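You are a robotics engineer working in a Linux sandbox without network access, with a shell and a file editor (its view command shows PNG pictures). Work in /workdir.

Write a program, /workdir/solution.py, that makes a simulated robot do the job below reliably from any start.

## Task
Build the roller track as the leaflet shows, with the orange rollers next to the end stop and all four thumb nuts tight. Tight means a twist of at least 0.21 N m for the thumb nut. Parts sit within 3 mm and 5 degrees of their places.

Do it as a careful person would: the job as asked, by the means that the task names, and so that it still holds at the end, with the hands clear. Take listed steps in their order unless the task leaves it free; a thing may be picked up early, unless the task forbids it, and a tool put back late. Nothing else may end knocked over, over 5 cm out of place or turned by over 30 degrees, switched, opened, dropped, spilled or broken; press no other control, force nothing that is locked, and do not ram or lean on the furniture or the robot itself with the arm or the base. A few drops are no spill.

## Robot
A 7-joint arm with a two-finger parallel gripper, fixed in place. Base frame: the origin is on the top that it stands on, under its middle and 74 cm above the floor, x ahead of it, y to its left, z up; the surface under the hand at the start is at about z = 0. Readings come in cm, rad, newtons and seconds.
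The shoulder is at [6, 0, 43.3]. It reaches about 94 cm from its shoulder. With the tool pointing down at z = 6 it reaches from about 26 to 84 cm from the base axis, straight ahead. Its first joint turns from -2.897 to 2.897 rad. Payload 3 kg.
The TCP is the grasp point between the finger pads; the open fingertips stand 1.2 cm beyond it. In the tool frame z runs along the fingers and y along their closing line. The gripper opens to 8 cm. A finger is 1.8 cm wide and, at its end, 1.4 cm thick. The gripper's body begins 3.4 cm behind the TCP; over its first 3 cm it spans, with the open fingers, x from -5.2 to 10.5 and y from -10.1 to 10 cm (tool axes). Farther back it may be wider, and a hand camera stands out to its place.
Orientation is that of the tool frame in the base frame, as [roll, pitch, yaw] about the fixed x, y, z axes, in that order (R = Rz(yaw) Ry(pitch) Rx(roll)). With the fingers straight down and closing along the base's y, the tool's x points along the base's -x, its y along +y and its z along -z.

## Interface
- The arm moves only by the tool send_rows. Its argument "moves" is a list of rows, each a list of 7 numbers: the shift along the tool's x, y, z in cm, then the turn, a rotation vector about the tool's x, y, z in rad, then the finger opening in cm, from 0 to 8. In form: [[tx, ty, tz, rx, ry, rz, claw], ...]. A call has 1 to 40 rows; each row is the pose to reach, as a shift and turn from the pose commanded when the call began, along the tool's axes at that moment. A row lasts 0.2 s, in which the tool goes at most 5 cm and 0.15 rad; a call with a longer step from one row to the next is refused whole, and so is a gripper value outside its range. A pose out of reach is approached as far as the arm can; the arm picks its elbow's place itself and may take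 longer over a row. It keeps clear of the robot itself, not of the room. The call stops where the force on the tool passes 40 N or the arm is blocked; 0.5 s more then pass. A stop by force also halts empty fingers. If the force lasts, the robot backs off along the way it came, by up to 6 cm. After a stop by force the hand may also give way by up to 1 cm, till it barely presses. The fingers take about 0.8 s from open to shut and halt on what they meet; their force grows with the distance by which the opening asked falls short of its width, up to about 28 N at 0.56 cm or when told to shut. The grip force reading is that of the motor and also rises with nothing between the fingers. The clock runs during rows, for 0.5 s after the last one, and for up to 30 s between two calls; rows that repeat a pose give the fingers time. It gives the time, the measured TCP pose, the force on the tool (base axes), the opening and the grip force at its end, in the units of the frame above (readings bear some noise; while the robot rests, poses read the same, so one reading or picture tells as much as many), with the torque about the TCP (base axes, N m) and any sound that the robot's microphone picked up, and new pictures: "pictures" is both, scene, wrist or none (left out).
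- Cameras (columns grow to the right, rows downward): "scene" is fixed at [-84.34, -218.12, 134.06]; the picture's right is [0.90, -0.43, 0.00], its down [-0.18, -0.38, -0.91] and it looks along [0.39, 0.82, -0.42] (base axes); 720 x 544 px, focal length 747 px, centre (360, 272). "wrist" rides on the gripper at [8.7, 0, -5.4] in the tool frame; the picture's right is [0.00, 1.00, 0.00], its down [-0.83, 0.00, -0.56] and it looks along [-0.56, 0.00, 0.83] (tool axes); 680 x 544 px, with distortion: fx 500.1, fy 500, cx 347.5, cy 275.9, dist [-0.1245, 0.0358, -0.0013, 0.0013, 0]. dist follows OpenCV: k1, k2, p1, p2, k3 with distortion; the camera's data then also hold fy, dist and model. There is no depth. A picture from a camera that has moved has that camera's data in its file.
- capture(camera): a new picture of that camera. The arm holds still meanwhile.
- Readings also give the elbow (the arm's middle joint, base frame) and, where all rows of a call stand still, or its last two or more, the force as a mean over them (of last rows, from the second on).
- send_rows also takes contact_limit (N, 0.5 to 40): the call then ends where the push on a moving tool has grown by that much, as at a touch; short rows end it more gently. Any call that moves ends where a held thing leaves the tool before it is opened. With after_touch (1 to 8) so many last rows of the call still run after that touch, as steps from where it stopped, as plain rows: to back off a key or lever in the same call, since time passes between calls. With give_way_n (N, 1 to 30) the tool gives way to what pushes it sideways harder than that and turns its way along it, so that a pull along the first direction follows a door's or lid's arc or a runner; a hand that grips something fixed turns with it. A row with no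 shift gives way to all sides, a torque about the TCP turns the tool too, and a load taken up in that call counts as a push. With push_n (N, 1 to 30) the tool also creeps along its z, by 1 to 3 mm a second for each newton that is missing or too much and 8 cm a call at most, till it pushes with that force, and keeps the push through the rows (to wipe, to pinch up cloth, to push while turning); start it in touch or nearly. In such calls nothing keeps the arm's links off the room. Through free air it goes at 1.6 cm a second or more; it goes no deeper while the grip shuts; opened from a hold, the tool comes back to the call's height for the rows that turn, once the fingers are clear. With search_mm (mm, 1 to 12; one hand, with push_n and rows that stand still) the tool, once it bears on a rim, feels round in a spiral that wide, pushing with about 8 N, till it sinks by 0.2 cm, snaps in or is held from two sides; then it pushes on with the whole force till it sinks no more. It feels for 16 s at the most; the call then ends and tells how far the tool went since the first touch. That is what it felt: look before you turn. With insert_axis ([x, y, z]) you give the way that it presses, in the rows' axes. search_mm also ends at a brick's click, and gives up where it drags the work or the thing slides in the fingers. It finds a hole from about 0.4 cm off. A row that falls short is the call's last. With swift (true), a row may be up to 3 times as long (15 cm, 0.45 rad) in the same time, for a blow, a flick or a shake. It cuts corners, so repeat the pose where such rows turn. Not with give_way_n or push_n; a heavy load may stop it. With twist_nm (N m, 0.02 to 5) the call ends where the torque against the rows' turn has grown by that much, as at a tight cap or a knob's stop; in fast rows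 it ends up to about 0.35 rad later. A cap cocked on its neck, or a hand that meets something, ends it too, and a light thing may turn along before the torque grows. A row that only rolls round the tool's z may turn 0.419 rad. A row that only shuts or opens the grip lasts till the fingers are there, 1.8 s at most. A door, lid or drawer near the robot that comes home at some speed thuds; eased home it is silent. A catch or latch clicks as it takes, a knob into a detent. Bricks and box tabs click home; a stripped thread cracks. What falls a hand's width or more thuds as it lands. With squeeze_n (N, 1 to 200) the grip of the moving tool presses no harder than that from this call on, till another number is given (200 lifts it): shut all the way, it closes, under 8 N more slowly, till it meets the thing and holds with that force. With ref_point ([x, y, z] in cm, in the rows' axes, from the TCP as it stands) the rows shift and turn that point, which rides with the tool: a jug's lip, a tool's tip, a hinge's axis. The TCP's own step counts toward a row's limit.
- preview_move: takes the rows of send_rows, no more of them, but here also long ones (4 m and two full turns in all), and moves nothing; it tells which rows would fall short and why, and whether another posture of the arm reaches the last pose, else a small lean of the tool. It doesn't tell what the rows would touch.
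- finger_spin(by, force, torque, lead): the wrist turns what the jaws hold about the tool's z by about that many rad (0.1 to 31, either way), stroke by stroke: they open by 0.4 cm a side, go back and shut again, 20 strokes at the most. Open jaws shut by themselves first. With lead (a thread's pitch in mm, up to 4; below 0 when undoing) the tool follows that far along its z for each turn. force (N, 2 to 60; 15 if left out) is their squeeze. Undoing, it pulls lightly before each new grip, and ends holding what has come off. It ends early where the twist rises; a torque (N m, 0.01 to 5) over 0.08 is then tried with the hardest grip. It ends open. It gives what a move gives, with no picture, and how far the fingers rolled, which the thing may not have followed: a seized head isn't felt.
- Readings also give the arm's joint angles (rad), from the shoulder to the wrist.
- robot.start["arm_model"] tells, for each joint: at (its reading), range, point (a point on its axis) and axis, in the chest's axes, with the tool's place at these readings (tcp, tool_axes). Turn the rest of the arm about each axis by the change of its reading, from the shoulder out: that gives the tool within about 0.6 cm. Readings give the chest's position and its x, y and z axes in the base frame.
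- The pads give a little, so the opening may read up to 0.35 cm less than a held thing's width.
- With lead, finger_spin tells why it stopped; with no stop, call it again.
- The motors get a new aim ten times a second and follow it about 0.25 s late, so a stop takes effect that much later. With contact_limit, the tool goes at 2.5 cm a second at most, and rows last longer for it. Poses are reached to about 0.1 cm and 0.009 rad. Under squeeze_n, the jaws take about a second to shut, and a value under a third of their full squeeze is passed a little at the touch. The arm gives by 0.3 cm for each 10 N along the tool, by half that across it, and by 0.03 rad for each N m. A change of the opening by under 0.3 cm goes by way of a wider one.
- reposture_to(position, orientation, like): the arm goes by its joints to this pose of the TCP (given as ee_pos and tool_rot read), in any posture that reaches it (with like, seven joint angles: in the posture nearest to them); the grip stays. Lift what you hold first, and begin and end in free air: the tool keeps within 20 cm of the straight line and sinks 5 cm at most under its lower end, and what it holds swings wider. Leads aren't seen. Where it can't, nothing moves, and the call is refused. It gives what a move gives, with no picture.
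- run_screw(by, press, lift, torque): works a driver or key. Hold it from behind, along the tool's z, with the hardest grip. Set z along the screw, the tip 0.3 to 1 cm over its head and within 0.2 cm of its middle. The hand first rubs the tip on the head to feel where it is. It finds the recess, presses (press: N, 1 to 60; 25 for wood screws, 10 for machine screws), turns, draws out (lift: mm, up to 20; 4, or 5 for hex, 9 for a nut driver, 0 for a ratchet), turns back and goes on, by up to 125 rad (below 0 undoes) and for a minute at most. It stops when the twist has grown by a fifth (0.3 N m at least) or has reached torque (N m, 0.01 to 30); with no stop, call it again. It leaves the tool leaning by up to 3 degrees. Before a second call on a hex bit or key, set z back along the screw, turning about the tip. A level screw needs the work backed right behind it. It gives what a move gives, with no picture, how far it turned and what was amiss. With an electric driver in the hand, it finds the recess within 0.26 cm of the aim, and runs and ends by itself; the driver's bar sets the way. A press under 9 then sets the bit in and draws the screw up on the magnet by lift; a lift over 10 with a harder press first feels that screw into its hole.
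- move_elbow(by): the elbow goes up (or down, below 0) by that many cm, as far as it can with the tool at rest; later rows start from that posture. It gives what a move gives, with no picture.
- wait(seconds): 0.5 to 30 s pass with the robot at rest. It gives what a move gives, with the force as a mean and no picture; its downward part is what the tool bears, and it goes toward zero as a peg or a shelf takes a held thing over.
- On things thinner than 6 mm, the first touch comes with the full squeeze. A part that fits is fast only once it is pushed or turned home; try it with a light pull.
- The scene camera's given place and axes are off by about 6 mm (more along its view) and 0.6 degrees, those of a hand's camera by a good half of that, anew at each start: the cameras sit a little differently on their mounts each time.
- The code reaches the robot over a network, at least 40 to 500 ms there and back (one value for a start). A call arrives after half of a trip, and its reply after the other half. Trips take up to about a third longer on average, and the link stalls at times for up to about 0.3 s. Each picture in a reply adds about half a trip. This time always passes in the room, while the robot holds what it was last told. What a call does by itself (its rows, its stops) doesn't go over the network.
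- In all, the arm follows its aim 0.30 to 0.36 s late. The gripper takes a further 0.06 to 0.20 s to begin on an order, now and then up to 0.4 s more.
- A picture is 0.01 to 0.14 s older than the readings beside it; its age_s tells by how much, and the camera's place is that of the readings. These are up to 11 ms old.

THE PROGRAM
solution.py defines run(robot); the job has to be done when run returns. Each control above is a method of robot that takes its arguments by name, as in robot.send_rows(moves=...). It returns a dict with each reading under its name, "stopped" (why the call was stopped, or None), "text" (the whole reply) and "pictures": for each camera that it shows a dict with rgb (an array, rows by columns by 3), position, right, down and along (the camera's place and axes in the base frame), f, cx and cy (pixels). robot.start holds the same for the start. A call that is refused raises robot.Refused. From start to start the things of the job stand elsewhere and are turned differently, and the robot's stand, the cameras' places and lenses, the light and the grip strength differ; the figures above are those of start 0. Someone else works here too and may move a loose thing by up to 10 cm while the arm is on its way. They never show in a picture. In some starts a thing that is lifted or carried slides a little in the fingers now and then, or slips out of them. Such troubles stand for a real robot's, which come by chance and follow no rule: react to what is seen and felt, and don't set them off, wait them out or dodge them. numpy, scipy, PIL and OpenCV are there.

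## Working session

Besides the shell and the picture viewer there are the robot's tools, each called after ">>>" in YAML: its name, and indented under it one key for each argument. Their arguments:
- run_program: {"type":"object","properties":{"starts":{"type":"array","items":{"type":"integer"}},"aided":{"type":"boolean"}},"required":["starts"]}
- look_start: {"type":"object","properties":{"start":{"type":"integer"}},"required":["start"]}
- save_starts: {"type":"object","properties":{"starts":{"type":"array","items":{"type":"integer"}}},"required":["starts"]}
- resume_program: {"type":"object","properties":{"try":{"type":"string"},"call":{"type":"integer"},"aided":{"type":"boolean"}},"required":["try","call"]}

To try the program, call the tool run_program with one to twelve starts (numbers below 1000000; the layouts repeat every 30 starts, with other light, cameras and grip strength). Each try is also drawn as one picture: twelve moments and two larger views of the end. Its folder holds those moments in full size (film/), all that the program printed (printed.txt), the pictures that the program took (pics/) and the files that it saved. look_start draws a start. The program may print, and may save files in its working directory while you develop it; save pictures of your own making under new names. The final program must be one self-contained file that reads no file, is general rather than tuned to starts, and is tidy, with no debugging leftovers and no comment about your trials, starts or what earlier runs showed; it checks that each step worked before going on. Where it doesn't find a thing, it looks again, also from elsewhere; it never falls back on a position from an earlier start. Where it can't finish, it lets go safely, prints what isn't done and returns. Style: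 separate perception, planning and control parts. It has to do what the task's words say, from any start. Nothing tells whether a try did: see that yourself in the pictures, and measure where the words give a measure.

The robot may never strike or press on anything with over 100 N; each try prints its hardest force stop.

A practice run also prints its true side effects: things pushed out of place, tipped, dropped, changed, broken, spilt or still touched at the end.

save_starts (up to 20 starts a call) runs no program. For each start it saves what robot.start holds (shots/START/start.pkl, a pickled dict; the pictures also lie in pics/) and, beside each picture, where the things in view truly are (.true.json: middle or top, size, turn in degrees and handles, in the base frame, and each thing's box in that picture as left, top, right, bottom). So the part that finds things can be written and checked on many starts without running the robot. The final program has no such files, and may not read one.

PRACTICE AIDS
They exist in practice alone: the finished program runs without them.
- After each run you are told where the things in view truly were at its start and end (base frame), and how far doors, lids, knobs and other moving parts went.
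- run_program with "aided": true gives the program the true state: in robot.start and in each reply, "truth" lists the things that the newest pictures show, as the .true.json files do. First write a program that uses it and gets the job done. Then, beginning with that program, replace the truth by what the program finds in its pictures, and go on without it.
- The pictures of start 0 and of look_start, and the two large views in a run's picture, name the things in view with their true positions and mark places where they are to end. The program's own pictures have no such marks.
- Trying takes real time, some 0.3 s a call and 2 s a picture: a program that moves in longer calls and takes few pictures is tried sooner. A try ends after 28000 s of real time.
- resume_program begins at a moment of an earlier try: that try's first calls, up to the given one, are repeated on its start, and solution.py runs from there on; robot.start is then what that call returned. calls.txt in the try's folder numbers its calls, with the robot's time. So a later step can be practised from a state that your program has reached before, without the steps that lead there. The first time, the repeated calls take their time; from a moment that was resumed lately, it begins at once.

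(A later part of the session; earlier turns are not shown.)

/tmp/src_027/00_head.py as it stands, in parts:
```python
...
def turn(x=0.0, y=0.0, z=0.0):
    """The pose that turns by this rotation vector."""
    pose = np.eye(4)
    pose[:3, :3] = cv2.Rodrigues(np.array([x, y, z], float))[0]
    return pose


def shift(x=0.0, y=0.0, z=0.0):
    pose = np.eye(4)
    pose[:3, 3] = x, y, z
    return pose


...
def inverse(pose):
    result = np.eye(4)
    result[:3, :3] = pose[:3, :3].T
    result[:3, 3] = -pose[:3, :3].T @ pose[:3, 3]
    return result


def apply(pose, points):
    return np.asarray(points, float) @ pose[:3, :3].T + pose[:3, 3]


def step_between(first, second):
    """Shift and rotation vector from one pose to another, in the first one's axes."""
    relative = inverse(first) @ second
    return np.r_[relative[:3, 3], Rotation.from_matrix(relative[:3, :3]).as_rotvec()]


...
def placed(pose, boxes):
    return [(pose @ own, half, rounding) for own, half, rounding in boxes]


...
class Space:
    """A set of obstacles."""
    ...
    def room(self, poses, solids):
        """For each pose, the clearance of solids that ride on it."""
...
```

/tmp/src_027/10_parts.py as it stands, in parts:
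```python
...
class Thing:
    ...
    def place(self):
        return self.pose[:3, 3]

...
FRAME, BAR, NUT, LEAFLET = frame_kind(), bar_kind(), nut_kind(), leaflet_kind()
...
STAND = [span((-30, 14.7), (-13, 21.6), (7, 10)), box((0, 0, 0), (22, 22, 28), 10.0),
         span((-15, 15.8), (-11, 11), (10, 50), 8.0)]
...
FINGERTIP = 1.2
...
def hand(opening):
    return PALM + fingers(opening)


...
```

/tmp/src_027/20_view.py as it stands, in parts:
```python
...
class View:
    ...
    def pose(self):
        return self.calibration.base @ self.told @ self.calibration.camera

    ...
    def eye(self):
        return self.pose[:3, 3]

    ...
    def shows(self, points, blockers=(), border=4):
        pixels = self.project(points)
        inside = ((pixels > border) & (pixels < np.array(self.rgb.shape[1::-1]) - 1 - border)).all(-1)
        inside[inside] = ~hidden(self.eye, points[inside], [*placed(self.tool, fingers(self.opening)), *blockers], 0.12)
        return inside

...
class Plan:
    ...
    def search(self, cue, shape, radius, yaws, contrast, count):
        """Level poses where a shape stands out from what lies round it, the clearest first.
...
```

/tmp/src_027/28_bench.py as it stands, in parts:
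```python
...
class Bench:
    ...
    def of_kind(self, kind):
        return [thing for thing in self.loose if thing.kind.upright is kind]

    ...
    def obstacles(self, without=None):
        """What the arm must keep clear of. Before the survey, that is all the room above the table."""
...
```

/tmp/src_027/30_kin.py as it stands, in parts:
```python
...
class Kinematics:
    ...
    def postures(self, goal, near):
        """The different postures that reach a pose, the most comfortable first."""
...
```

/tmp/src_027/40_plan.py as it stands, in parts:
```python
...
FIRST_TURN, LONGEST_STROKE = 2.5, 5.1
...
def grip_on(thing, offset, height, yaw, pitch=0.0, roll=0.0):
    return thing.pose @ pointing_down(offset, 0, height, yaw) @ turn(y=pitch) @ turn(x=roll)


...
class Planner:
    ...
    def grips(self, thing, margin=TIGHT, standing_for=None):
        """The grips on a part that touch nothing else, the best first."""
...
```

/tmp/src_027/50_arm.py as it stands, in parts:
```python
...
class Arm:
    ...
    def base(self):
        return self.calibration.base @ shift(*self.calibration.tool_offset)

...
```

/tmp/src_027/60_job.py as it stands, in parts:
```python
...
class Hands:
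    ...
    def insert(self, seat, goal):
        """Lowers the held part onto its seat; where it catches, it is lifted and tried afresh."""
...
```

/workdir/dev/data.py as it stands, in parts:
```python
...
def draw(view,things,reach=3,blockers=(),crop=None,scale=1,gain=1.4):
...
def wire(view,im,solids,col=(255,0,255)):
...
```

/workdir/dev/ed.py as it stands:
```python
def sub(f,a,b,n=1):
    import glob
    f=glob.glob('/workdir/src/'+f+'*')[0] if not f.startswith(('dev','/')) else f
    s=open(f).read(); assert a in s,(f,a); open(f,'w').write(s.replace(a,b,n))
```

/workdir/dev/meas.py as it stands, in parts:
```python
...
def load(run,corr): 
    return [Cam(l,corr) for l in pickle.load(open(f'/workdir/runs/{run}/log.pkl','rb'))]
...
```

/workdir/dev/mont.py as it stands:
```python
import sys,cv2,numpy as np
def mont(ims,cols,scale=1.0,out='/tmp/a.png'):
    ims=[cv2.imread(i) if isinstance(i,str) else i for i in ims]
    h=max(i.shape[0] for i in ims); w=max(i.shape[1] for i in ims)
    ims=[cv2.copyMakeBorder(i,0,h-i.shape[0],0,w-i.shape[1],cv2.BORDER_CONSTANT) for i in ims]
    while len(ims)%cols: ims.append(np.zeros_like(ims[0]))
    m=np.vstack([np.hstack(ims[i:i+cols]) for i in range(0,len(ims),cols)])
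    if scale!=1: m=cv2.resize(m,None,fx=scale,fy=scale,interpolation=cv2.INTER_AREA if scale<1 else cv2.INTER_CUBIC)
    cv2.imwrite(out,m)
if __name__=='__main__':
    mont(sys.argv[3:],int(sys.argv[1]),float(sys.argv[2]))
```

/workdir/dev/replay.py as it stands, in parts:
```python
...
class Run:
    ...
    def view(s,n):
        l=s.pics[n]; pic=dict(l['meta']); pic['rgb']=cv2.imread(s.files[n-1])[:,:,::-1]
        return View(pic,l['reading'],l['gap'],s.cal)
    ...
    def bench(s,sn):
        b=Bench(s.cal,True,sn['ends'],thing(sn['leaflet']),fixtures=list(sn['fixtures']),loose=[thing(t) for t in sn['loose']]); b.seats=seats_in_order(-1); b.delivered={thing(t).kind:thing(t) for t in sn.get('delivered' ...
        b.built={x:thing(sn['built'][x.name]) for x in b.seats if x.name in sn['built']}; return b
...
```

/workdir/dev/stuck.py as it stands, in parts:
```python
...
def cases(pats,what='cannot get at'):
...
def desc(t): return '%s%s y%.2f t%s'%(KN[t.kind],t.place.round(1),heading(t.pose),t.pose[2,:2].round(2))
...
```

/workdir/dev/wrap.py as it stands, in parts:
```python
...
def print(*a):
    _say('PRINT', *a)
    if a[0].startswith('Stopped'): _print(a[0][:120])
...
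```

```bash
cd /workdir && pkill -f f2.py; grep -n "survey\|ADVANCE thumb\| take thumb\|drag\|add thumb\|REFUSED\|!!" runs/027_start213/trace.txt | cut -c1-900 | head -30; cat > /tmp/a.py <<'E'
import sys; sys.path.insert(0,'/workdir/dev')
from stuck import *
for name,R,P,seat,T in cases(['027_start213']):
    print(name,[desc(t) for t in T], 'base', R.base[:3,3].round(1), 'nut in base', apply(inverse(R.base),T[0].place).round(1))
    g=P.grips(T[0]); print(len(g))
    for x in g[:400]:
        ps=P.kinematics.postures(x.pose,P.joints)
        if ps: print(step_between(T[0].pose@turn(x=np.pi),x.pose).round(2),x.opening,x.pose[:3,2].round(2),[p.round(1) for p in ps])
E
python /tmp/a.py 2>&1 | cut -c1-230 | head -50
```

```text
16:[  77 c38]   add thumb n [-19.87, 27.45, 0.72] y0.00 s0.99 
17:[  77 c38]   add thumb n [-22.79, 21.86, 0.74] y0.00 s0.99 
18:[  77 c38]   add thumb n [-19.36, 44.78, 0.76] y0.00 s0.96 
19:[  77 c38]   add thumb n [-12.04, 26.39, 0.74] y0.00 s0.94 
20:[  77 c38] survey ['steel r [0.51, 27.68, 2.36] y0.00 s0.84', 'steel r [0.51, 31.93, 2.36] y0.00 s0.82', 'steel r [0.51, -28.76, 2.33] y0.00 s0.81', 'steel r [0.5, 36.46, 2.32] y0.00 s0.78', 'steel r [0.5, 45.25, 2.34] y0.00 s0.76', 'steel r [0.52, -41.88, 2.36] y-0.00 s0.71', 'steel r [0.52, -37.52, 2.32] y-0.00 s0.71', 'orange  [0.5, 40.73, 2.31] y-0.00 s0.83', 'orange  [0.51, -33.29, 2.37] y-0.00 s0.79', 'end sto [-14.48, -34.01, 4.32] y-1.57 s0.89', 'guide b [-12.03, 1.91, 0.89] y1.55 s0.99', 'guide b [-22.82, -5.42, 0.8] y-1.44 s0.97', 'thumb n [-19.87, 27.45, 0.72] y0.00 s0.99', 'thumb n [-22.79, 21.86, 0.74] y0.00 s0.99', 'thumb n [-19.36, 44.78, 0.76] y0.00 s0.96', 'thumb n [-12.04, 26.39, 0.74] y0.00 s0.94'] ends [-60.0, 60.0] cam [0.062, 0.322, -0.488, 0.002, -0.004, -0.0]
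173:[ 614 c328]  drag guide b [-12.03, 1.91, 0.89] y1.55 s0.99 [-12.03, 1.91, 2.99] [-2.0, 0.0, 0.0]
204:[ 727 c387] ADVANCE thumb nut on the left far stud
205:[ 727 c387]  take thumb n [-19.36, 44.78, 0.76] y0.00 s0.96 grip [0.0, 0.0, -0.7, 0.0, -0.0, 1.57] 5.0 -> thumb nut on the left far stud
214:[ 770 c409]   add thumb n [8.7, 16.1, 7.6] y-1.57 s1.00 
231:[ 906 c466] ADVANCE thumb nut on the right far stud
232:[ 906 c466]  take thumb n [-12.04, 26.39, 0.74] y0.00 s0.94 grip [0.0, 0.0, -0.7, 0.0, -0.0, 0.26] 5.0 -> thumb nut on the right far stud
243:[ 948 c487]   add thumb n [8.7, -16.1, 7.6] y-0.52 s1.00 
259:[1084 c548] ADVANCE thumb nut on the left near stud
260:[1084 c548]  take thumb n [-19.87, 27.45, 0.72] y0.00 s0.99 grip [0.0, 0.0, -0.7, 0.0, 0.0, 0.0] 5.0 -> thumb nut on the left near stud
270:[1125 c570]   add thumb n [-8.7, 16.1, 7.6] y0.00 s1.00 
285:[1275 c643] ADVANCE thumb nut on the right near stud
286:[1275 c643]   !! _advance Trouble the hand cannot get at any thumb nut
289:[1298 c645] ADVANCE thumb nut on the right near stud
290:[1298 c645]   !! _advance Trouble the hand cannot get at any thumb nut
293:[1319 c647] ADVANCE thumb nut on the right near stud
294:[1319 c647]   !! _advance Trouble the hand cannot get at any thumb nut
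297:[1339 c648] ADVANCE thumb nut on the right near stud
298:[1339 c648]   !! _advance Trouble the hand cannot get at any thumb nut
301:[1358 c649] ADVANCE thumb nut on the right near stud
302:[1358 c649]   !! _advance Trouble the hand cannot get at any thumb nut
305:[1378 c650] ADVANCE thumb nut on the right near stud
306:[1378 c650]   !! _advance Trouble the hand cannot get at any thumb nut
309:[1399 c651] ADVANCE thumb nut on the right near stud
310:[1399 c651]   !! _advance Trouble the hand cannot get at any thumb nut
313:[1418 c652] ADVANCE thumb nut on the right near stud
27_start213 ['thumb nut[-22.8  21.9   0.7] y0.00 t[0. 0.]'] base [-40.   10.6  -0.2] nut in base [17.2 11.3  0.9]
0
```

```bash
cd /workdir && ls runs/027_start213/pics | head -30 | tr '\n' ' '; cat dev/plantest.py; cat dev/data.py | head -60
```

```text
000_scene.json 000_scene.png 000_wrist.json 000_wrist.png 003_wrist.json 003_wrist.png 006_wrist.json 006_wrist.png 008_wrist.json 008_wrist.png 011_wrist.json 011_wrist.png 013_wrist.json 013_wrist.png 016_wrist.json 016_wrist.png 018_wrist.json 018_wrist.png 021_wrist.json 021_wrist.png 023_wrist.json 023_wrist.png 026_wrist.json 026_wrist.png 028_wrist.json 028_wrist.png 031_wrist.json 031_wrist.png 037_wrist.json 037_wrist.png import sys; sys.path.insert(0,'/workdir/dev')
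from data import *
L=pickle.load(open('/workdir/dev/layouts.pkl','rb'))
st=pickle.load(open('/workdir/shots/0/start.pkl','rb'))
def world(k):
    B,yaw,yf,T=L[k]; cal=Calibration(base=B); K=Kinematics(st); K.base=B
    b=Bench(cal,True,(-60,60))
    for y,kd in zip([27.65,31.9,36.45,40.7,45.25,-28.75,-33.25,-37.55,-41.95],'sssossoss'):
        b.loose.append(Thing(STEEL_ROLLER if kd=='s' else ORANGE_ROLLER,level(0.5,y,2.35))); b.fixtures+=placed(level(.5,y,0),CRADLE)
    b.loose.append(Thing(STOP,level(-14.5,-34.05,4.35,np.pi/2))); b.fixtures+=placed(level(-14.5,-34.05,0,np.pi/2),HOLDER)
    b.leaflet=Thing(LEAFLET,level(10.0,0,0))
    for t in T:
        if 'bar' in t['name']: b.loose.append(Thing(BAR,level(*t['p'][:2],.85,t['a'])))
        if 'nut' in t['name']: b.loose.append(Thing(NUT,level(*t['p'][:2],.75)))
    return K,b
def play(k,verbose=False):
    K,b=world(k); pose=pointing_down(0,0,25,np.pi); q=K.postures(pose,K.rest)[0]; out=[]; T0=time.time()
    S=dict(q=q,pose=pose)
    P=lambda:Planner(K,b,S['q'],S['pose'])
    def mv(r,tag):
        if r is None: out.append('!'+tag); return False
        if any(l.posture is not None for l in r.legs): out.append('~'*sum(l.posture is not None for l in r.legs)+tag)
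        S['q'],S['pose']=r.joints,r.legs[-1].pose; return True
    def line(corners):
        q=K.follow(S['q'],along(S['pose'],corners,2.5))
        if q is None: out.append('!line')
        else: S['q']=q[-1]
        S['pose']=corners[-1]
    def do(t):
        mv(t.approach,'a'); line([t.grip.pose,*t.lift]); b.loose.remove(t.thing)
        held=in_hand(t.grip.pose,t.thing.pose); t.goal,r=next(((g,r) for g in P().goals(t.seat,held) for r in [P().carry(t.seat,g,held,S['q'],S['pose'])] if r),(t.seat.pose,None)); mv(r,'C')
        tool=t.goal@inverse(held); line([tool,raised(tool,3)])
        if t.seat.built_in: b.built[t.seat]=Thing(t.seat.kind,t.seat.pose)
        else: b.loose.append(Thing(t.seat.kind,t.seat.pose))
        lean=np.arccos(-t.grip.pose[2,2])
        out.append(t.seat.kind.name[0]+('' if t.seat.built_in else 'P')+('F' if abs(S['q'][4])>1.5 else '')+('(%.2f)'%lean if lean>.01 else ''))
    for n in [n for n in b.of_kind(NUT) if abs(n.place[0])<8 and abs(n.place[1])<25]:
        t=P().transfer([n],P()._parking(n))
        if t: do(t)
        else: out.append('!park')
    for seat in seats_in_order(-1):
        if seat.kind is BAR and seat.pose[0,3]>0:
            pp=P().leaflet_push(); mv(P().route(pp[0],hand(8),[pp[1]]),'L'); b.leaflet.pose=level(14,0,0)
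        for a in range(4):
            things=b.of_kind(seat.kind)
            if not things: break
            t=P().transfer(things,[seat])
            if t: do(t); break
            if seat.kind is NUT:
                t=next((t for t in (P().transfer([n],P()._parking(n)) for n in things) if t),None)
                if t: do(t); continue
            d=P()._drag(things,[seat]) if seat.kind in(BAR,NUT) else None
            if not d: out.append('FAIL '+seat.name+str([x.place.round(1) for x in things])); b.loose.remove(things[0]); break
            mv(d.approach,'d'); line([d.touch,d.end,d.end@shift(z=-4)])
            s=d.end[:3,3]-d.touch[:3,3]; out.append('D(%.0f,%.0f|s%.0f p%.1f)'%(s[0],s[1],(inverse(d.thing.pose)@d.touch)[0,3],np.arccos(-d.touch[2,2]))); d.thing.pose=shift(*s)@d.thing.pose
    print(k,' '.join(out),'%.0fs'%(time.time()-T0),flush=True)
if __name__=='__main__':
    for k in map(int,sys.argv[1:]): play(k)
import sys,pickle,glob,os,time
import numpy as np
np.set_printoptions(precision=2,suppress=True,linewidth=170)
src=''.join(open(f).read() for f in sorted(glob.glob('/workdir/src/*.py')))
open('/tmp/sol.py','w').write(src); sys.path.insert(0,'/tmp'); sys.path.insert(0,'/workdir/dev')
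from sol import *
from mont import mont
RUNS=sorted(glob.glob('/workdir/runs/01[45]_start*'),key=lambda r:int(r.split('start')[1]))
def pose_of(o):
    P=shift(*o['ee_pos']); P[:3,:3]=Rotation.from_euler('xyz',o['tool_rot']).as_matrix(); return P
def load(run):
    D=pickle.load(open(run+'/log.pkl','rb')); cal=Calibration()
    V={l['name']:View(l['pic'],pose_of(l['o']),8.0,cal) for l in D['log']}
    T={}
    for l in D['log']:
        for t in l['truth']: T[(t['name'],tuple(np.round(np.array(t['centre'])/2)))]=t
    U=[]
    for t in T.values():
        if not any(u['name']==t['name'] and np.linalg.norm(np.array(u['centre'])-t['centre'])<0.5 for u in U): U.append(t)
    return V,cal,D['F'],U,D['start']
def draw(view,things,reach=3,blockers=(),crop=None,scale=1,gain=1.4):
    im=np.clip(view.rgb[:,:,::-1]*gain,0,255).astype(np.uint8); im=cv2.resize(im,None,fx=scale,fy=scale,interpolation=cv2.INTER_CUBIC)
    for t in things:
        P,n,px,f=view.edges(t.kind.outline,t.pose,reach,blockers)
        if not len(P): continue
        P=P[:,:3]
        uv=view.project(apply(t.pose,P)); e=np.abs(((px-uv)*n).sum(1))
        for u,ok,ee in zip(uv,f,e): cv2.circle(im,tuple(np.round((u+.5)*scale-.5).astype(int)),1,(0,255,0) if ok and ee<1.8 else (0,0,255),-1)
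    if crop: x,y,w,h=[int(c*scale) for c in crop]; im=im[y:y+h,x:x+w]
    return im
def setup(run):
    V,cal,F,U,st=load(run)
    cal.base=inverse(spot_frame([V['first']]))
    hi=[V[k] for k in('mid','right','left','leaf')]
    cal.base=inverse(fit(FRAME,np.eye(4),hi,(1,1,0,0,0,.03),14).pose)@cal.base
    allv=hi+[v for k,v in V.items() if k.startswith('cal')]
    sup=calibrate(allv)
    B=cal.base@shift(*cal.tool_offset)
    for t in U: t['p']=apply(B,t['centre']); t['a']=np.radians(t['yaw'])+heading(B)
    return V,cal,U,st,allv
def compare(things,U,name):
    out=[]
    for t in things:
        c=[u for u in U if name in u['name']]; u=min(c,key=lambda u:np.linalg.norm(u['p']-t.place)); d=t.place-u['p']
        out.append('%.2f:'%t.support+('(%.2f %.2f %.2f)'%tuple(d) if np.linalg.norm(d)<1.2 else 'X(%.0f %.0f %.0f)'%tuple(t.place)))
    return '%s[%d] '%(name,len([u for u in U if name in u['name']]))+' '.join(out)

def wire(view,im,solids,col=(255,0,255)):
    for sd in solids:
        c=corners(sd)
        for i in range(8):
            for k in (1,2,4):
                if not i&k:
                    p=view.project(np.linspace(c[i],c[i|k],20)); p=p[(np.abs(p)<1500).all(1)]
                    if len(p)>1: cv2.polylines(im,[np.round(p).astype(np.int32)],False,col,1)
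    return im
```

```bash
cd /workdir && cat > /tmp/a.py <<'E'
import sys; sys.path.insert(0,'/workdir/dev')
from stuck import *
R=Run('027_start213'); sn=R.snaps[0]
b=R.bench([x for x in R.snaps if x['tag']=='survey'][0])
nut=b.of_kind(NUT)[1]
ims=[]
for n in range(1,15):
    v=R.view(n)
    if v.shows(nut.place[None])[0]:
        im=draw(v,[nut],gain=1.8); wire(v,im,placed(R.cal.base,STAND[:1])); ims.append(im); print(n, v.eye.round(1))
cv2.imwrite('/tmp/o.png',np.hstack(ims[:2]))
E
python /tmp/a.py; python - <<'E'
import pickle,numpy as np
L=pickle.load(open('/workdir/dev/layouts.pkl','rb'))
for k in range(30):
    if k in L if isinstance(L,dict) else True:
        B,yaw,yf,T=L[k]; iB=np.linalg.inv(B)
        print(k,[tuple((iB@np.r_[t['p'],1])[:2].round(0).astype(int).tolist()) for t in T if 'nut' in t['name']])
E
```

```text
1 [-1.6 10.6 60.4]
4 [-6.   0.3 46.5]
5 [-5.7 21.  46.4]
6 [-6.  42.3 46.3]
7 [-21.8  42.1  46.4]
12 [ 8.5 17.4 19.7]
0 [(17, 48)]
1 [(23, 73), (25, 66), (28, 60), (22, 48)]
2 [(30, 75), (16, 56), (21, 54), (21, 47)]
3 [(21, 34), (20, 17), (17, 11), (28, 16)]
4 [(36, 52), (27, 40), (38, 21), (17, 22)]
5 [(19, 57), (27, 54), (6, 38), (26, 37)]
6 [(21, 52), (23, 31), (28, 27)]
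7 [(25, 27), (37, 10)]
8 [(27, 58), (27, 47)]
9 [(46, 11), (17, 42), (14, 36), (28, 25)]
10 [(27, 37), (17, 27), (18, 19), (36, 1)]
11 [(9, 30)]
12 [(52, 32), (57, 17), (49, 12), (41, 2)]
13 [(28, 61), (35, 34), (25, 39), (18, 44)]
14 [(53, 30), (59, 20), (54, 14), (50, 22)]
15 [(28, 38), (27, 29)]
16 [(80, 26), (60, 32), (59, 22), (49, 20)]
17 [(23, 54), (23, 37), (20, 27), (28, 30)]
18 [(68, 30), (56, 28), (61, 21), (52, 17)]
19 [(39, 30), (17, 45), (14, 39), (20, 53)]
20 [(26, 37), (45, 10), (25, 46), (21, 34)]
21 [(14, 41), (12, 30), (36, 22)]
22 [(55, 27), (64, 27), (47, 27)]
23 [(25, 78), (26, 66), (16, 56), (26, 47)]
24 [(18, 66), (20, 57), (35, 47)]
25 [(24, 62)]
26 [(22, 42), (37, 16)]
27 [(8, 58), (8, 39), (37, 25), (28, 56)]
28 [(24, 36), (45, 21)]
29 [(28, 26), (36, 9)]
```

View /tmp/o.png

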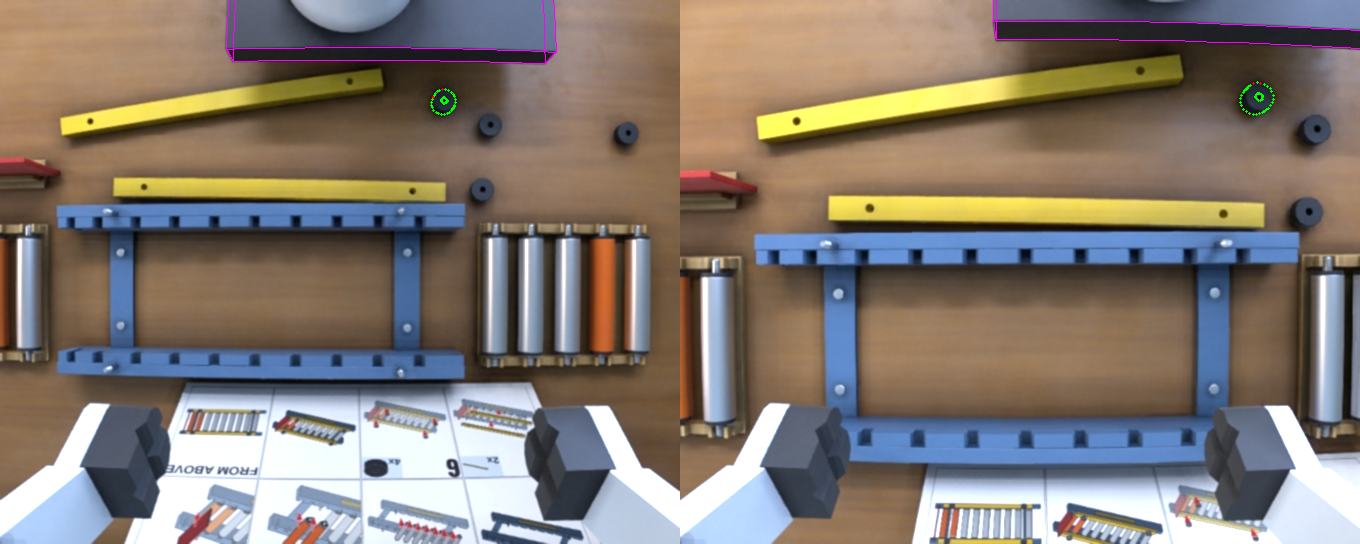

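```bash
cd /workdir && cat > /tmp/a.py <<'E'
import sys; sys.path.insert(0,'/workdir/dev')
from stuck import *
for name,R,P,seat,T in cases(['027_start213']):
    nut=T[0]; space=Space(P.bench.obstacles(nut))
    for mode in ('press','grip'):
        opts=[]
        for yaw,pitch,roll in itertools.product(np.radians(np.arange(0,360,7.5)),np.arange(-1.1,1.11,0.1),(0,-.15,.15,-.3,.3)):
            if mode=='press':
                t=grip_on(nut,0,0.8,yaw,pitch,roll)@shift(0.9*np.sign(round(pitch,3)),0,-FINGERTIP); so=hand(0.)
            else:
                tips = 0.5 * np.cos(pitch) + 0.9 * abs(np.sin(pitch))
                t=grip_on(nut,0,-0.1+tips,yaw,pitch,roll)@shift(z=0.5-FINGERTIP); so=hand(3.5)
            opts.append((yaw,pitch,roll,t))
        poses=np.array([o[3] for o in opts]); rooms=np.concatenate([space.room(poses[i:i+500],so) for i in range(0,len(poses),500)])
        print(mode,(rooms>0).sum())
        for i in np.argsort(-rooms)[:14]:
            ps=P.kinematics.postures(poses[i],P.joints)
            print('  yaw %.0f pitch %.2f roll %.2f room %.2f'%(np.degrees(opts[i][0]),opts[i][1],opts[i][2],rooms[i]),poses[i][:3,2].round(2),[p.round(1).tolist() for p in ps][:1])
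E
python /tmp/a.py 2>&1 | cut -c1-230 | head -50
```

```text
press 50
  yaw 165 pitch 0.70 roll 0.15 room 1.35 [-0.65  0.02 -0.76] [[0.7, 0.7, -0.0, 2.8, 1.0, 0.6, -0.2]]
  yaw 180 pitch 0.80 roll 0.30 room 1.33 [-0.69 -0.3  -0.67] [[0.8, 0.7, -0.1, 2.7, 0.4, 0.6, 0.1]]
  yaw 158 pitch 0.70 roll 0.30 room 1.33 [-0.68 -0.04 -0.73] [[0.7, 0.7, -0.1, 2.7, 0.9, 0.6, 0.0]]
  yaw 172 pitch 0.70 roll 0.15 room 1.33 [-0.65 -0.07 -0.76] [[0.8, 0.6, -0.1, 2.8, 0.9, 0.5, -0.2]]
  yaw 165 pitch 0.70 roll 0.30 room 1.26 [-0.67 -0.13 -0.73] [[0.8, 0.7, -0.1, 2.7, 0.8, 0.6, 0.0]]
  yaw 188 pitch 0.80 roll 0.15 room 1.24 [-0.68 -0.24 -0.69] [[0.8, 0.7, -0.1, 2.7, 0.5, 0.6, -0.1]]
  yaw 172 pitch 0.80 roll 0.30 room 1.08 [-0.72 -0.2  -0.67] [[0.7, 0.7, -0.1, 2.7, 0.6, 0.7, 0.1]]
  yaw 180 pitch 0.70 roll 0.15 room 1.07 [-0.64 -0.15 -0.76] [[0.8, 0.6, -0.1, 2.8, 0.8, 0.5, -0.1]]
  yaw 172 pitch 0.70 roll 0.00 room 1.05 [-0.64  0.08 -0.76] [[0.7, 0.6, -0.0, 2.8, 1.1, 0.6, -0.4]]
  yaw 188 pitch 0.80 roll 0.30 room 0.99 [-0.64 -0.38 -0.67] [[0.8, 0.7, -0.0, 2.7, 0.3, 0.6, 0.1]]
  yaw 172 pitch 0.70 roll 0.30 room 0.90 [-0.65 -0.21 -0.73] [[0.8, 0.7, -0.1, 2.7, 0.7, 0.6, 0.1]]
  yaw 180 pitch 0.80 roll 0.15 room 0.87 [-0.71 -0.15 -0.69] [[0.7, 0.7, -0.1, 2.7, 0.6, 0.6, -0.1]]
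  yaw 165 pitch 0.60 roll 0.15 room 0.84 [-0.58  0.   -0.82] [[0.8, 0.6, -0.0, 2.8, 1.2, 0.5, -0.3]]
  yaw 188 pitch 0.70 roll 0.15 room 0.84 [-0.61 -0.23 -0.76] [[0.8, 0.6, -0.1, 2.8, 0.7, 0.5, -0.1]]
grip 36
  yaw 188 pitch 0.70 roll 0.00 room 0.73 [-0.64 -0.08 -0.76] [[0.7, 0.7, -0.0, 2.7, 0.9, 0.5, -0.4]]
  yaw 195 pitch 0.70 roll 0.00 room 0.69 [-0.62 -0.17 -0.76] [[0.8, 0.7, -0.0, 2.7, 0.8, 0.5, -0.3]]
  yaw 180 pitch 0.70 roll 0.00 room 0.60 [-0.64  0.   -0.76] [[0.7, 0.7, -0.0, 2.7, 1.0, 0.5, -0.4]]
  yaw 188 pitch 0.80 roll 0.15 room 0.40 [-0.68 -0.24 -0.69] [[0.7, 0.7, -0.0, 2.7, 0.5, 0.6, -0.1]]
  yaw 172 pitch 0.70 roll 0.15 room 0.38 [-0.65 -0.07 -0.76] [[0.7, 0.7, -0.0, 2.7, 0.9, 0.5, -0.2]]
  yaw 165 pitch 0.70 roll 0.15 room 0.38 [-0.65  0.02 -0.76] [[0.7, 0.7, -0.0, 2.7, 1.0, 0.5, -0.2]]
  yaw 180 pitch 0.70 roll 0.15 room 0.38 [-0.64 -0.15 -0.76] [[0.8, 0.7, -0.0, 2.7, 0.8, 0.5, -0.1]]
  yaw 188 pitch 0.70 roll 0.15 room 0.38 [-0.61 -0.23 -0.76] [[0.8, 0.7, -0.0, 2.7, 0.6, 0.5, -0.1]]
  yaw 165 pitch 0.60 roll 0.15 room 0.35 [-0.58  0.   -0.82] [[0.8, 0.7, -0.0, 2.8, 1.2, 0.5, -0.3]]
  yaw 195 pitch 0.70 roll -0.15 room 0.34 [-0.65 -0.02 -0.76] [[0.7, 0.7, -0.0, 2.7, 0.9, 0.5, -0.5]]
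  yaw 158 pitch 0.60 roll 0.15 room 0.33 [-0.57  0.08 -0.82] [[0.7, 0.7, -0.0, 2.8, 1.3, 0.5, -0.3]]
  yaw 202 pitch 0.60 roll -0.15 room 0.33 [-0.57 -0.08 -0.82] [[0.8, 0.7, -0.0, 2.8, 1.0, 0.4, -0.7]]
  yaw 158 pitch 0.70 roll 0.15 room 0.31 [-0.65  0.11 -0.76] [[0.6, 0.7, -0.0, 2.7, 1.1, 0.6, -0.2]]
  yaw 195 pitch 0.60 roll -0.15 room 0.27 [-0.58 -0.   -0.82] [[0.7, 0.7, -0.0, 2.8, 1.1, 0.4, -0.7]]
```

```bash
cd /workdir && cat dev/ed.py && python - <<'E'
import sys; sys.path.insert(0,'dev')
from ed import sub
sub('40','''    for yaw, pitch, height in itertools.product(np.radians(np.arange(0, 360, 15)),
                                                (0, -0.25, 0.25, -0.5, 0.5, -0.8, 0.8), (-0.5, -0.1)):''','''    for yaw, pitch, height in itertools.product(np.radians(np.arange(0, 360, 15)), LEANS, (-0.5, -0.1)):''')
sub('40','''FIRST_TURN, LONGEST_STROKE = 2.5, 5.1
''','''FIRST_TURN, LONGEST_STROKE = 2.5, 5.1
LEANS = (0, -0.25, 0.25, -0.5, 0.5, 0.6, 0.7, 0.8)  # of the hand; above 0 the camera rises
''')
sub('40','''itertools.product(offsets, np.arange(8) * np.pi / 4, (0, -0.3, 0.3, -0.55, 0.55)):''','''itertools.product(offsets, np.arange(12) * np.pi / 6, LEANS):''')
E
python dev/stuck.py 027_start213; grep -h -B12 -A8 "no room to turn" runs/027*/trace.txt | cut -c1-170
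```

```text
def sub(f,a,b,n=1):
    import glob
    f=glob.glob('/workdir/src/'+f+'*')[0] if not f.startswith(('dev','/')) else f
    s=open(f).read(); assert a in s,(f,a); open(f,'w').write(s.replace(a,b,n))
27_start213 ['thumb nut[-22.8  21.9   0.7] y0.00 t[0. 0.]'] -> ('parking place', array([ 0.44, -0.12, -1.  , -0.99,  0.13,  2.72]), 5.0) 1s
[1155 c606]   grip True 2.76 23.5 [-18.87, 34.49, 1.4]
[1159 c610]   held p112 d [-0.034, 0.021, 0.02, -0.0] 
[1165 c614]   held p113 d [0.035, -0.032, -0.026, -0.0] 
[1172 c618]   creep True left [0.05, 0.0, -0.51] F [0.5, 2.1, -3.9] T [-0.01, -0.01, 0.01]
[1178 c620]   creep True left [-0.0, -0.01, 0.6] F [-0.9, -0.3, -0.4] T [0.0, 0.0, -0.01]
[1178 c620]   add thumb n [-8.7, 16.1, 7.6] y0.00 s1.00 
[1190 c626]   roll 2.10 False z 8.35 tw -0.02 F [-3.1, 2.0, 1.2] q7 -1.63
[1200 c632]   roll 2.40 False z 8.31 tw -0.01 F [-2.9, 1.9, 0.3] q7 -1.46
[1213 c638]   roll 5.40 False z 8.23 tw 0.01 F [-0.7, -0.3, -0.4] q7 0.36
[1228 c644]   roll 5.40 False z 8.27 tw -0.01 F [-0.2, 0.0, 0.7] q7 0.37
[1242 c649]   roll 5.40 False z 8.29 tw 0.05 F [0.8, 2.4, 2.9] q7 0.36
[1252 c655]   roll 3.30 False z 8.29 tw 0.03 F [-4.9, 0.1, 4.3] q7 1.92
[1263 c661]   !! tighten_nut Trouble the hand has no room to turn the thumb nut
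[1263 c661] PRINT Trouble with the thumb nut on the left near stud: the hand has no room to turn the thumb nut.
[1263 c661]   let go at [-8.75, 16.11, 7.75]
[1267 c663] ADVANCE thumb nut on the left near stud
[1287 c672]   roll 3.30 False z 8.27 tw 0.04 F [-0.7, -0.5, -0.8] q7 -1.03
[1299 c678]   roll 3.30 False z 8.33 tw 0.04 F [-0.6, 1.8, 2.8] q7 -1.03
[1312 c684]   roll 5.40 True z 8.31 tw 0.02 F [-0.7, 1.8, -0.2] q7 -0.27
[1323 c690]   roll 0.09 False z 8.43 tw 0.21 F [-0.5, 0.0, -0.6] q7 -3.29
[1324 c691]   roll 0.09 False z 8.41 tw 0.20 F [-0.4, 0.3, 3.7] q7 -3.20
[1325 c692]   roll 0.09 False z 8.39 tw 0.13 F [-0.2, 0.4, 2.0] q7 -3.13
--
[1232 c607]   creep False left [0.02, -0.09, -0.02] F [-0.4, 0.0, -1.3] T [-0.01, 0.02, -0.02]
[1236 c609]   creep False left [-0.02, 0.0, -0.0] F [1.2, -0.4, 0.7] T [0.0, -0.01, 0.0]
[1237 c610]   grip True 2.72 42.8 [-16.24, 37.14, 1.43]
[1241 c614]   held p115 d [-0.026, 0.002, 0.052, 0.0] 
[1248 c618]   held p116 d [0.019, 0.005, 0.018, 0.0] 
[1253 c620]   creep True left [0.02, -0.01, -0.56] F [-1.1, -1.0, 1.5] T [0.01, 0.05, 0.01]
[1259 c622]   creep True left [0.0, -0.0, 0.59] F [0.9, 0.0, 0.2] T [0.02, 0.03, -0.02]
[1259 c622]   add thumb n [-8.7, 16.1, 7.6] y0.00 s1.00 
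[1270 c628]   roll 2.70 False z 8.31 tw 0.03 F [-0.8, -0.7, 0.3] q7 0.74
[1282 c634]   roll 2.70 False z 8.29 tw -0.01 F [-0.7, 0.5, -0.2] q7 1.05
[1296 c643]   roll 2.40 False z 8.33 tw -0.00 F [1.4, 0.4, 4.0] q7 1.31
[1307 c649]   roll 2.40 False z 8.32 tw 0.03 F [0.5, 0.1, 0.7] q7 1.59
[1318 c654]   !! tighten_nut Trouble the hand has no room to turn the thumb nut
[1318 c654] PRINT Trouble with the thumb nut on the left near stud: the hand has no room to turn the thumb nut.
[1318 c654]   let go at [-8.67, 16.1, 7.78]
[1322 c656] ADVANCE thumb nut on the left near stud
[1340 c662]   roll 3.00 False z 8.31 tw 0.05 F [3.7, -1.8, -0.3] q7 -1.25
[1352 c668]   roll 3.00 False z 8.33 tw 0.00 F [0.8, 0.0, 3.5] q7 -1.24
[1365 c675]   roll 3.00 False z 8.35 tw 0.04 F [0.1, -0.7, 2.8] q7 -1.24
[1379 c681]   roll 5.40 False z 8.23 tw 0.00 F [4.6, -2.6, -0.5] q7 0.39
[1390 c687]   roll 3.00 False z 8.34 tw 0.03 F [1.0, -0.3, 0.7] q7 1.96
[1402 c692]   roll 0.60 False z 8.34 tw 0.04 F [2.3, -1.9, 3.2] q7 -1.20
```

```bash
cd /workdir && cat > dev/tw.py <<'E'
import sys,glob,re
for f in sum((sorted(glob.glob('/workdir/runs/'+a+'/trace.txt')) for a in sys.argv[1:]),[]):
    seq=[]
    for l in open(f):
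        m=re.search(r'roll (\S+) (\w+) z (\S+) tw (\S+)',l)
        if m: seq.append(('%d'%round(100*float(m[4])) if m[1]=='0.09' else '[%s%s %d]'%(m[1][:3],m[2][0],round(100*float(m[4])))))
        if 'confirm thumb' in l and seq:
            k=[i for i,s in enumerate(seq) if s[0]!='['][0] if any(s[0]!='[' for s in seq) else 0
            print(f[-13:-10],len([s for s in seq if s[0]=='[']),' '.join(seq[max(0,k-1):])[-150:]); seq=[]
E
python dev/tw.py '027*'
```

```text
200 7 [5.4T -21] -3 23 37
200 7 [5.4T -29] -6 22 28 40
200 9 [5.4T 2] 21 20 13 8 2 27 30 49
200 13 [3.0T -15] 28 33
201 7 [5.4T -30] 15 2 -8 35
201 7 [5.4T -30] 28 35
201 10 [5.4T -15] 28 21 30 28 19 13 1 1 9 35 31
201 14 [2.7T -2] 25 18 14 12 4 -4 39
202 7 [5.4T 0] 6 18 10 2 11 21 28 34 35
202 7 [5.4T -12] 9 21 5 7 -6 30 35
202 7 [5.4T -27] -1 23 26 44
202 7 [5.4T -14] 8 4 4 35
203 7 [5.4T -22] 22 27 39
203 7 [5.4T -24] 27 33 31
203 7 [5.4T -13] 27 30 32
203 7 [5.4T -24] -6 28 32
204 7 [5.4T -11] 19 17 13 -15 16 33 37
204 7 [5.4T -6] 31 19 26 12 9 -17 41
204 7 [5.4T 4] 28 26 25 17 8 2 29 31
204 7 [5.4T -21] 26 31 34
205 7 [5.4T -19] 13 9 -3 28 31
205 7 [5.4T -18] -2 26 25 31 45
205 7 [5.4T -22] 32 39
205 7 [5.4T -26] 22 12 16 5 -9 34 39
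206 7 [5.4T -13] 20 22 32 35
206 7 [5.4T -18] -1 15 29 32
206 7 [5.4T -23] 5 16 25 29 42
206 7 [5.4T -27] 2 31 32
207 7 [5.4T -33] 5 34 41
207 7 [5.4T -2] 38
207 7 [5.4T -1] 21 29 36
207 7 [5.4T -27] 3 31 17 41
208 7 [5.4T -26] 33 33
208 7 [5.4T -29] 30 30
208 12 [2.1T -13] 12 17 34 22 48
208 12 [3.0T -29] 37
209 7 [5.4T -22] 25 26 27 34 29
209 7 [5.4T -27] -5 27 37
209 8 [5.4T -17] 28 22 -2 7 -3 26 35 34
209 7 [5.4T -25] -11 24 32 20 43
213 7 [5.4T -14] 11 2 -4 9 24 29 50
213 7 [5.4T -28] 6 5 -14 0 32 32
213 8 [5.4T -22] -1 18 28 40
214 7 [5.4T -31] 14 3 -1 7 41
214 7 [5.4T -30] 13 8 -2 11 38
214 10 [5.4T -3] 12 22 39
214 16 [3.6T -18] 27 33 34
```

```bash
cd /workdir && grep -h SOUND runs/027*/trace.txt | cut -c1-200 | head -5; timeout 560 python dev/stuck.py '026*' | cut -c1-260; cat dev/drop.py
```

```text
026_start61 ['guide bar[-12.2   1.2   0.9] y1.56 t[0. 0.]', 'guide bar[-23.2  -4.8   0.7] y1.43 t[0. 0.]'] -> None 7s
026_start62 ['steel roller[ 0.6 31.9  2.3] y0.01 t[0. 0.]', 'steel roller[ 0.6 36.5  2.4] y-0.00 t[0. 0.]', 'steel roller[13.9 12.3  2.4] y1.59 t[0. 0.]'] -> ('steel roller in notch 5', array([ 0.  ,  0.1 , -0.35,  0.  ,  0.  ,  0.  ]), 3.1) 0s
026_start62 ['steel roller[ 0.6 36.5  2.4] y-0.00 t[0. 0.]', 'steel roller[13.9 12.3  2.4] y1.59 t[0. 0.]'] -> ('steel roller in notch 6', array([ 0.  ,  0.1 , -0.35,  0.  ,  0.  , -3.14]), 3.1) 0s
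026_start62 ['steel roller[13.9 12.3  2.4] y1.59 t[0. 0.]'] -> None 0s
026_start62 ['end stop[-14.5 -34.3   4.3] y-1.57 t[0. 0.]'] -> ('end stop in its slot', array([ 1.5,  0. , -1.1,  0. ,  0. ,  0. ]), 2.6) 0s
026_start64 ['steel roller[ 0.5 43.5  2.4] y-0.00 t[0. 0.]'] -> None 0s
026_start64 ['orange roller[ 0.5 40.7  2.3] y-0.00 t[0. 0.]'] -> None 0s
026_start64 ['flat stop[-11.6 -25.8   3.4] y-0.51 t[0.15 0.54]'] -> None 0s
026_start65 ['steel roller[ 0.1 17.2  1.2] y0.00 t[-0.   -0.01]'] -> None 0s
026_start66 ['slant nut[-17.7  13.3   1.1] y2.03 t[0. 0.]'] -> None 0s
026_start67 ['flat stop[ -0.1 -25.4   3.8] y-0.11 t[-0.08  0.62]'] -> None 0s
026_start69 ['steel roller[ 0.6 32.1  2.4] y-0.00 t[0. 0.]', 'steel roller[ 0.2 44.   2.4] y-0.03 t[ 0.06 -0.  ]'] -> ('steel roller in notch 6', array([-0. , -0.1, -0.1,  0. ,  0. ,  0. ]), 3.1) 0s
026_start69 ['steel roller[ 0.2 44.   2.4] y-0.03 t[ 0.06 -0.  ]'] -> None 0s
026_start69 ['orange roller[ 0.5 40.7  2.4] y0.00 t[0. 0.]'] -> None 0s
026_start69 ['edge nut[-11.5  19.    1.3] y-1.54 t[0. 0.]'] -> None 0s
026_start72 ['steel roller[ 0.2 44.   2.3] y0.00 t[0. 0.]'] -> None 0s
026_start72 ['orange roller[ 0.5 40.8  2.4] y0.00 t[0. 0.]'] -> ('orange roller in notch 9', array([-0.  ,  0.44, -0.9 , -0.  ,  0.85, -3.02]), 3.1) 0s
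026_start72 ['guide bar[12.8  0.   0.8] y1.55 t[0. 0.]'] -> ('drag', array([ 0., 12.,  0.])) 2s
026_start73 ['steel roller[ 0.6 36.3  2.4] y-0.00 t[0. 0.]', 'steel roller[12.8 17.   2.4] y1.53 t[0. 0.]'] -> ('steel roller in notch 6', array([ 0.  ,  0.1 , -0.35, -0.  ,  0.  , -3.14]), 3.1) 0s
026_start73 ['steel roller[12.8 17.   2.4] y1.53 t[0. 0.]'] -> None 0s
026_start73 ['edge nut[10.1 -7.9  6.7] y3.11 t[-0.26  0.01]'] -> None 0s
026_start78 ['steel roller[ 0.4 24.8  1.3] y0.01 t[-0.  0.]'] -> ('steel roller in notch 7', array([ 0.  , -0.02, -1.  ,  0.  , -0.19, -3.14]), 3.1) 0s
026_start79 ['guide bar[-12.2  -1.7   0.9] y-1.55 t[0. 0.]', 'guide bar[-11.7  -1.1   2.7] y-1.55 t[ 0.01 -0.11]'] -> None 14s

# ---- scenario: parts are dropped on purpose; the rollers are left out ----
_P = {'steel roller': [.45] * 9, 'orange roller': [.45] * 3, 'end stop': [.8], 'guide bar': [.4, .4], 'thumb nut': [.5] * 5}
_SKIP = True
def _survey(self, _f=Scout.survey):
    _f(self); b = self.bench
    _J['rng'] = np.random.default_rng(int(abs(self.arm.robot.start['pictures']['wrist']['rgb'].astype(int).sum())))
    if 0:
        b.seats = b.seats[9:]
        for t in [t for t in b.loose if t.kind in ROLLERS]: b.loose.remove(t); b.fixtures += t.solids
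Scout.survey = _survey
def _grip(self, kind, *a, _f=Arm.grip):
    r = _f(self, kind, *a); _J['drop'] = None
    if r and not a and not kind.fallen_from and _P.get(kind.name) and _J['rng'].random() < _P[kind.name].pop(0):
        _J['drop'] = int(_J['rng'].choice([_J['rng'].integers(3, 9), _J['rng'].integers(6, 18)]))
    return r
Arm.grip = _grip
def _call(self, control, aim, _f=Arm._call, **kw):
    if _J.get('drop') is not None and self.load and 'contact_limit' not in kw and 'push_n' not in kw and 'seconds' not in kw:
        rows = kw.get('moves'); n = len(rows) if rows else 6
        if _J['drop'] >= n: _J['drop'] -= n
        else:
            k = _J['drop']; _J['drop'] = None; _J['dropped'] = True; wide = min(8., self.load.width + 1.2)
            rows = rows or [[0.] * 7]; k = min(k, len(rows) - 1)
            rows = rows[:k] + [r[:6] + [wide] for r in rows[k:k + 3]]
            self.robot.send_rows(moves=rows); _say('  DROP')
            r = lambda **_: dict(self.robot.send_rows(moves=[[0.] * 7] * 2), stopped='dropped')
            return _f(self, r, aim)
    return _f(self, control, aim, **kw)
Arm._call = _call
def _cancel(*a, **k): _J['drop'] = None
_wrap(Hands, 'insert', before=_cancel); _wrap(Hands, 'start_nut', before=_cancel)
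if _SKIP:
    Hands.tighten_nut = lambda self, seat, nut: None
    def _conf(self, seat, views, _f=Scout.confirms):
        if seat.kind is NUT: _say('  nut on', _true(NUT, seat.pose[:3, 3])); return True
        return _f(self, seat, views)
    Scout.confirms = _conf
    def _adv(self, seat, _f=Job._advance):
        if self.arm.state['t'] > 3000: raise RuntimeError('time')
        try: return _f(self, seat)
        except Trouble as e: _J['stuck'] = 'cannot get at' in str(e); raise
    Job._advance = _adv
    def _build(self):
        self.scout.survey(); b = self.bench
        for seat in list(b.seats):
            if seat not in b.seats: continue
            for _ in range(11):
                if seat in b.built or _J.pop('stuck', 0): break
                if not b.of_kind(seat.kind): self.scout.search()
                if not b.of_kind(seat.kind): _say('GIVE UP: not seen'); break
                self._try(seat)
            if seat not in b.built:
                _say('GIVE UP', seat.name); print('gave up', seat.name); b.seats.remove(seat)
                if seat.kind is BAR: b.seats = [s for s in b.seats if s.kind is not NUT or s.pose[0, 3] * seat.pose[0, 3] < 0]
                for t in b.of_kind(seat.kind)[:seat.kind is STOP or seat.kind in ROLLERS]: b.loose.remove(t); b.fixtures += t.solids
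    Job.build = _build
    _missing = Bench.missing
    Bench.missing = lambda self, kind: max(0, _missing(self, kind))
```

```bash
cd /workdir && grep -n "43.5\|43.4\|43.6" runs/026_start64/trace.txt | head -5 | cut -c1-200; cat > /tmp/a.py <<'E'
import sys; sys.path.insert(0,'/workdir/dev')
from stuck import *
R=Run('026_start64')
ims=[np.clip(R.view(n).rgb[:,:,::-1]*1.3,0,255).astype(np.uint8) for n in (40,42)]
R=Run('027_start213')
ns=[x['pics']+1 for x in R.snaps if x['tag']=='again']
ims2=[np.clip(R.view(n).rgb[:,:,::-1]*1.3,0,255).astype(np.uint8) for n in (ns[3],ns[7])]
cv2.imwrite('/tmp/o.png',np.vstack([np.hstack(ims),np.hstack(ims2)]))
E
python /tmp/a.py
```

```text
84:[ 327 c146]   add steel r [0.49, 43.52, 2.4] y-0.00 s0.74  err [0.01, -0.08, 0.17]
```

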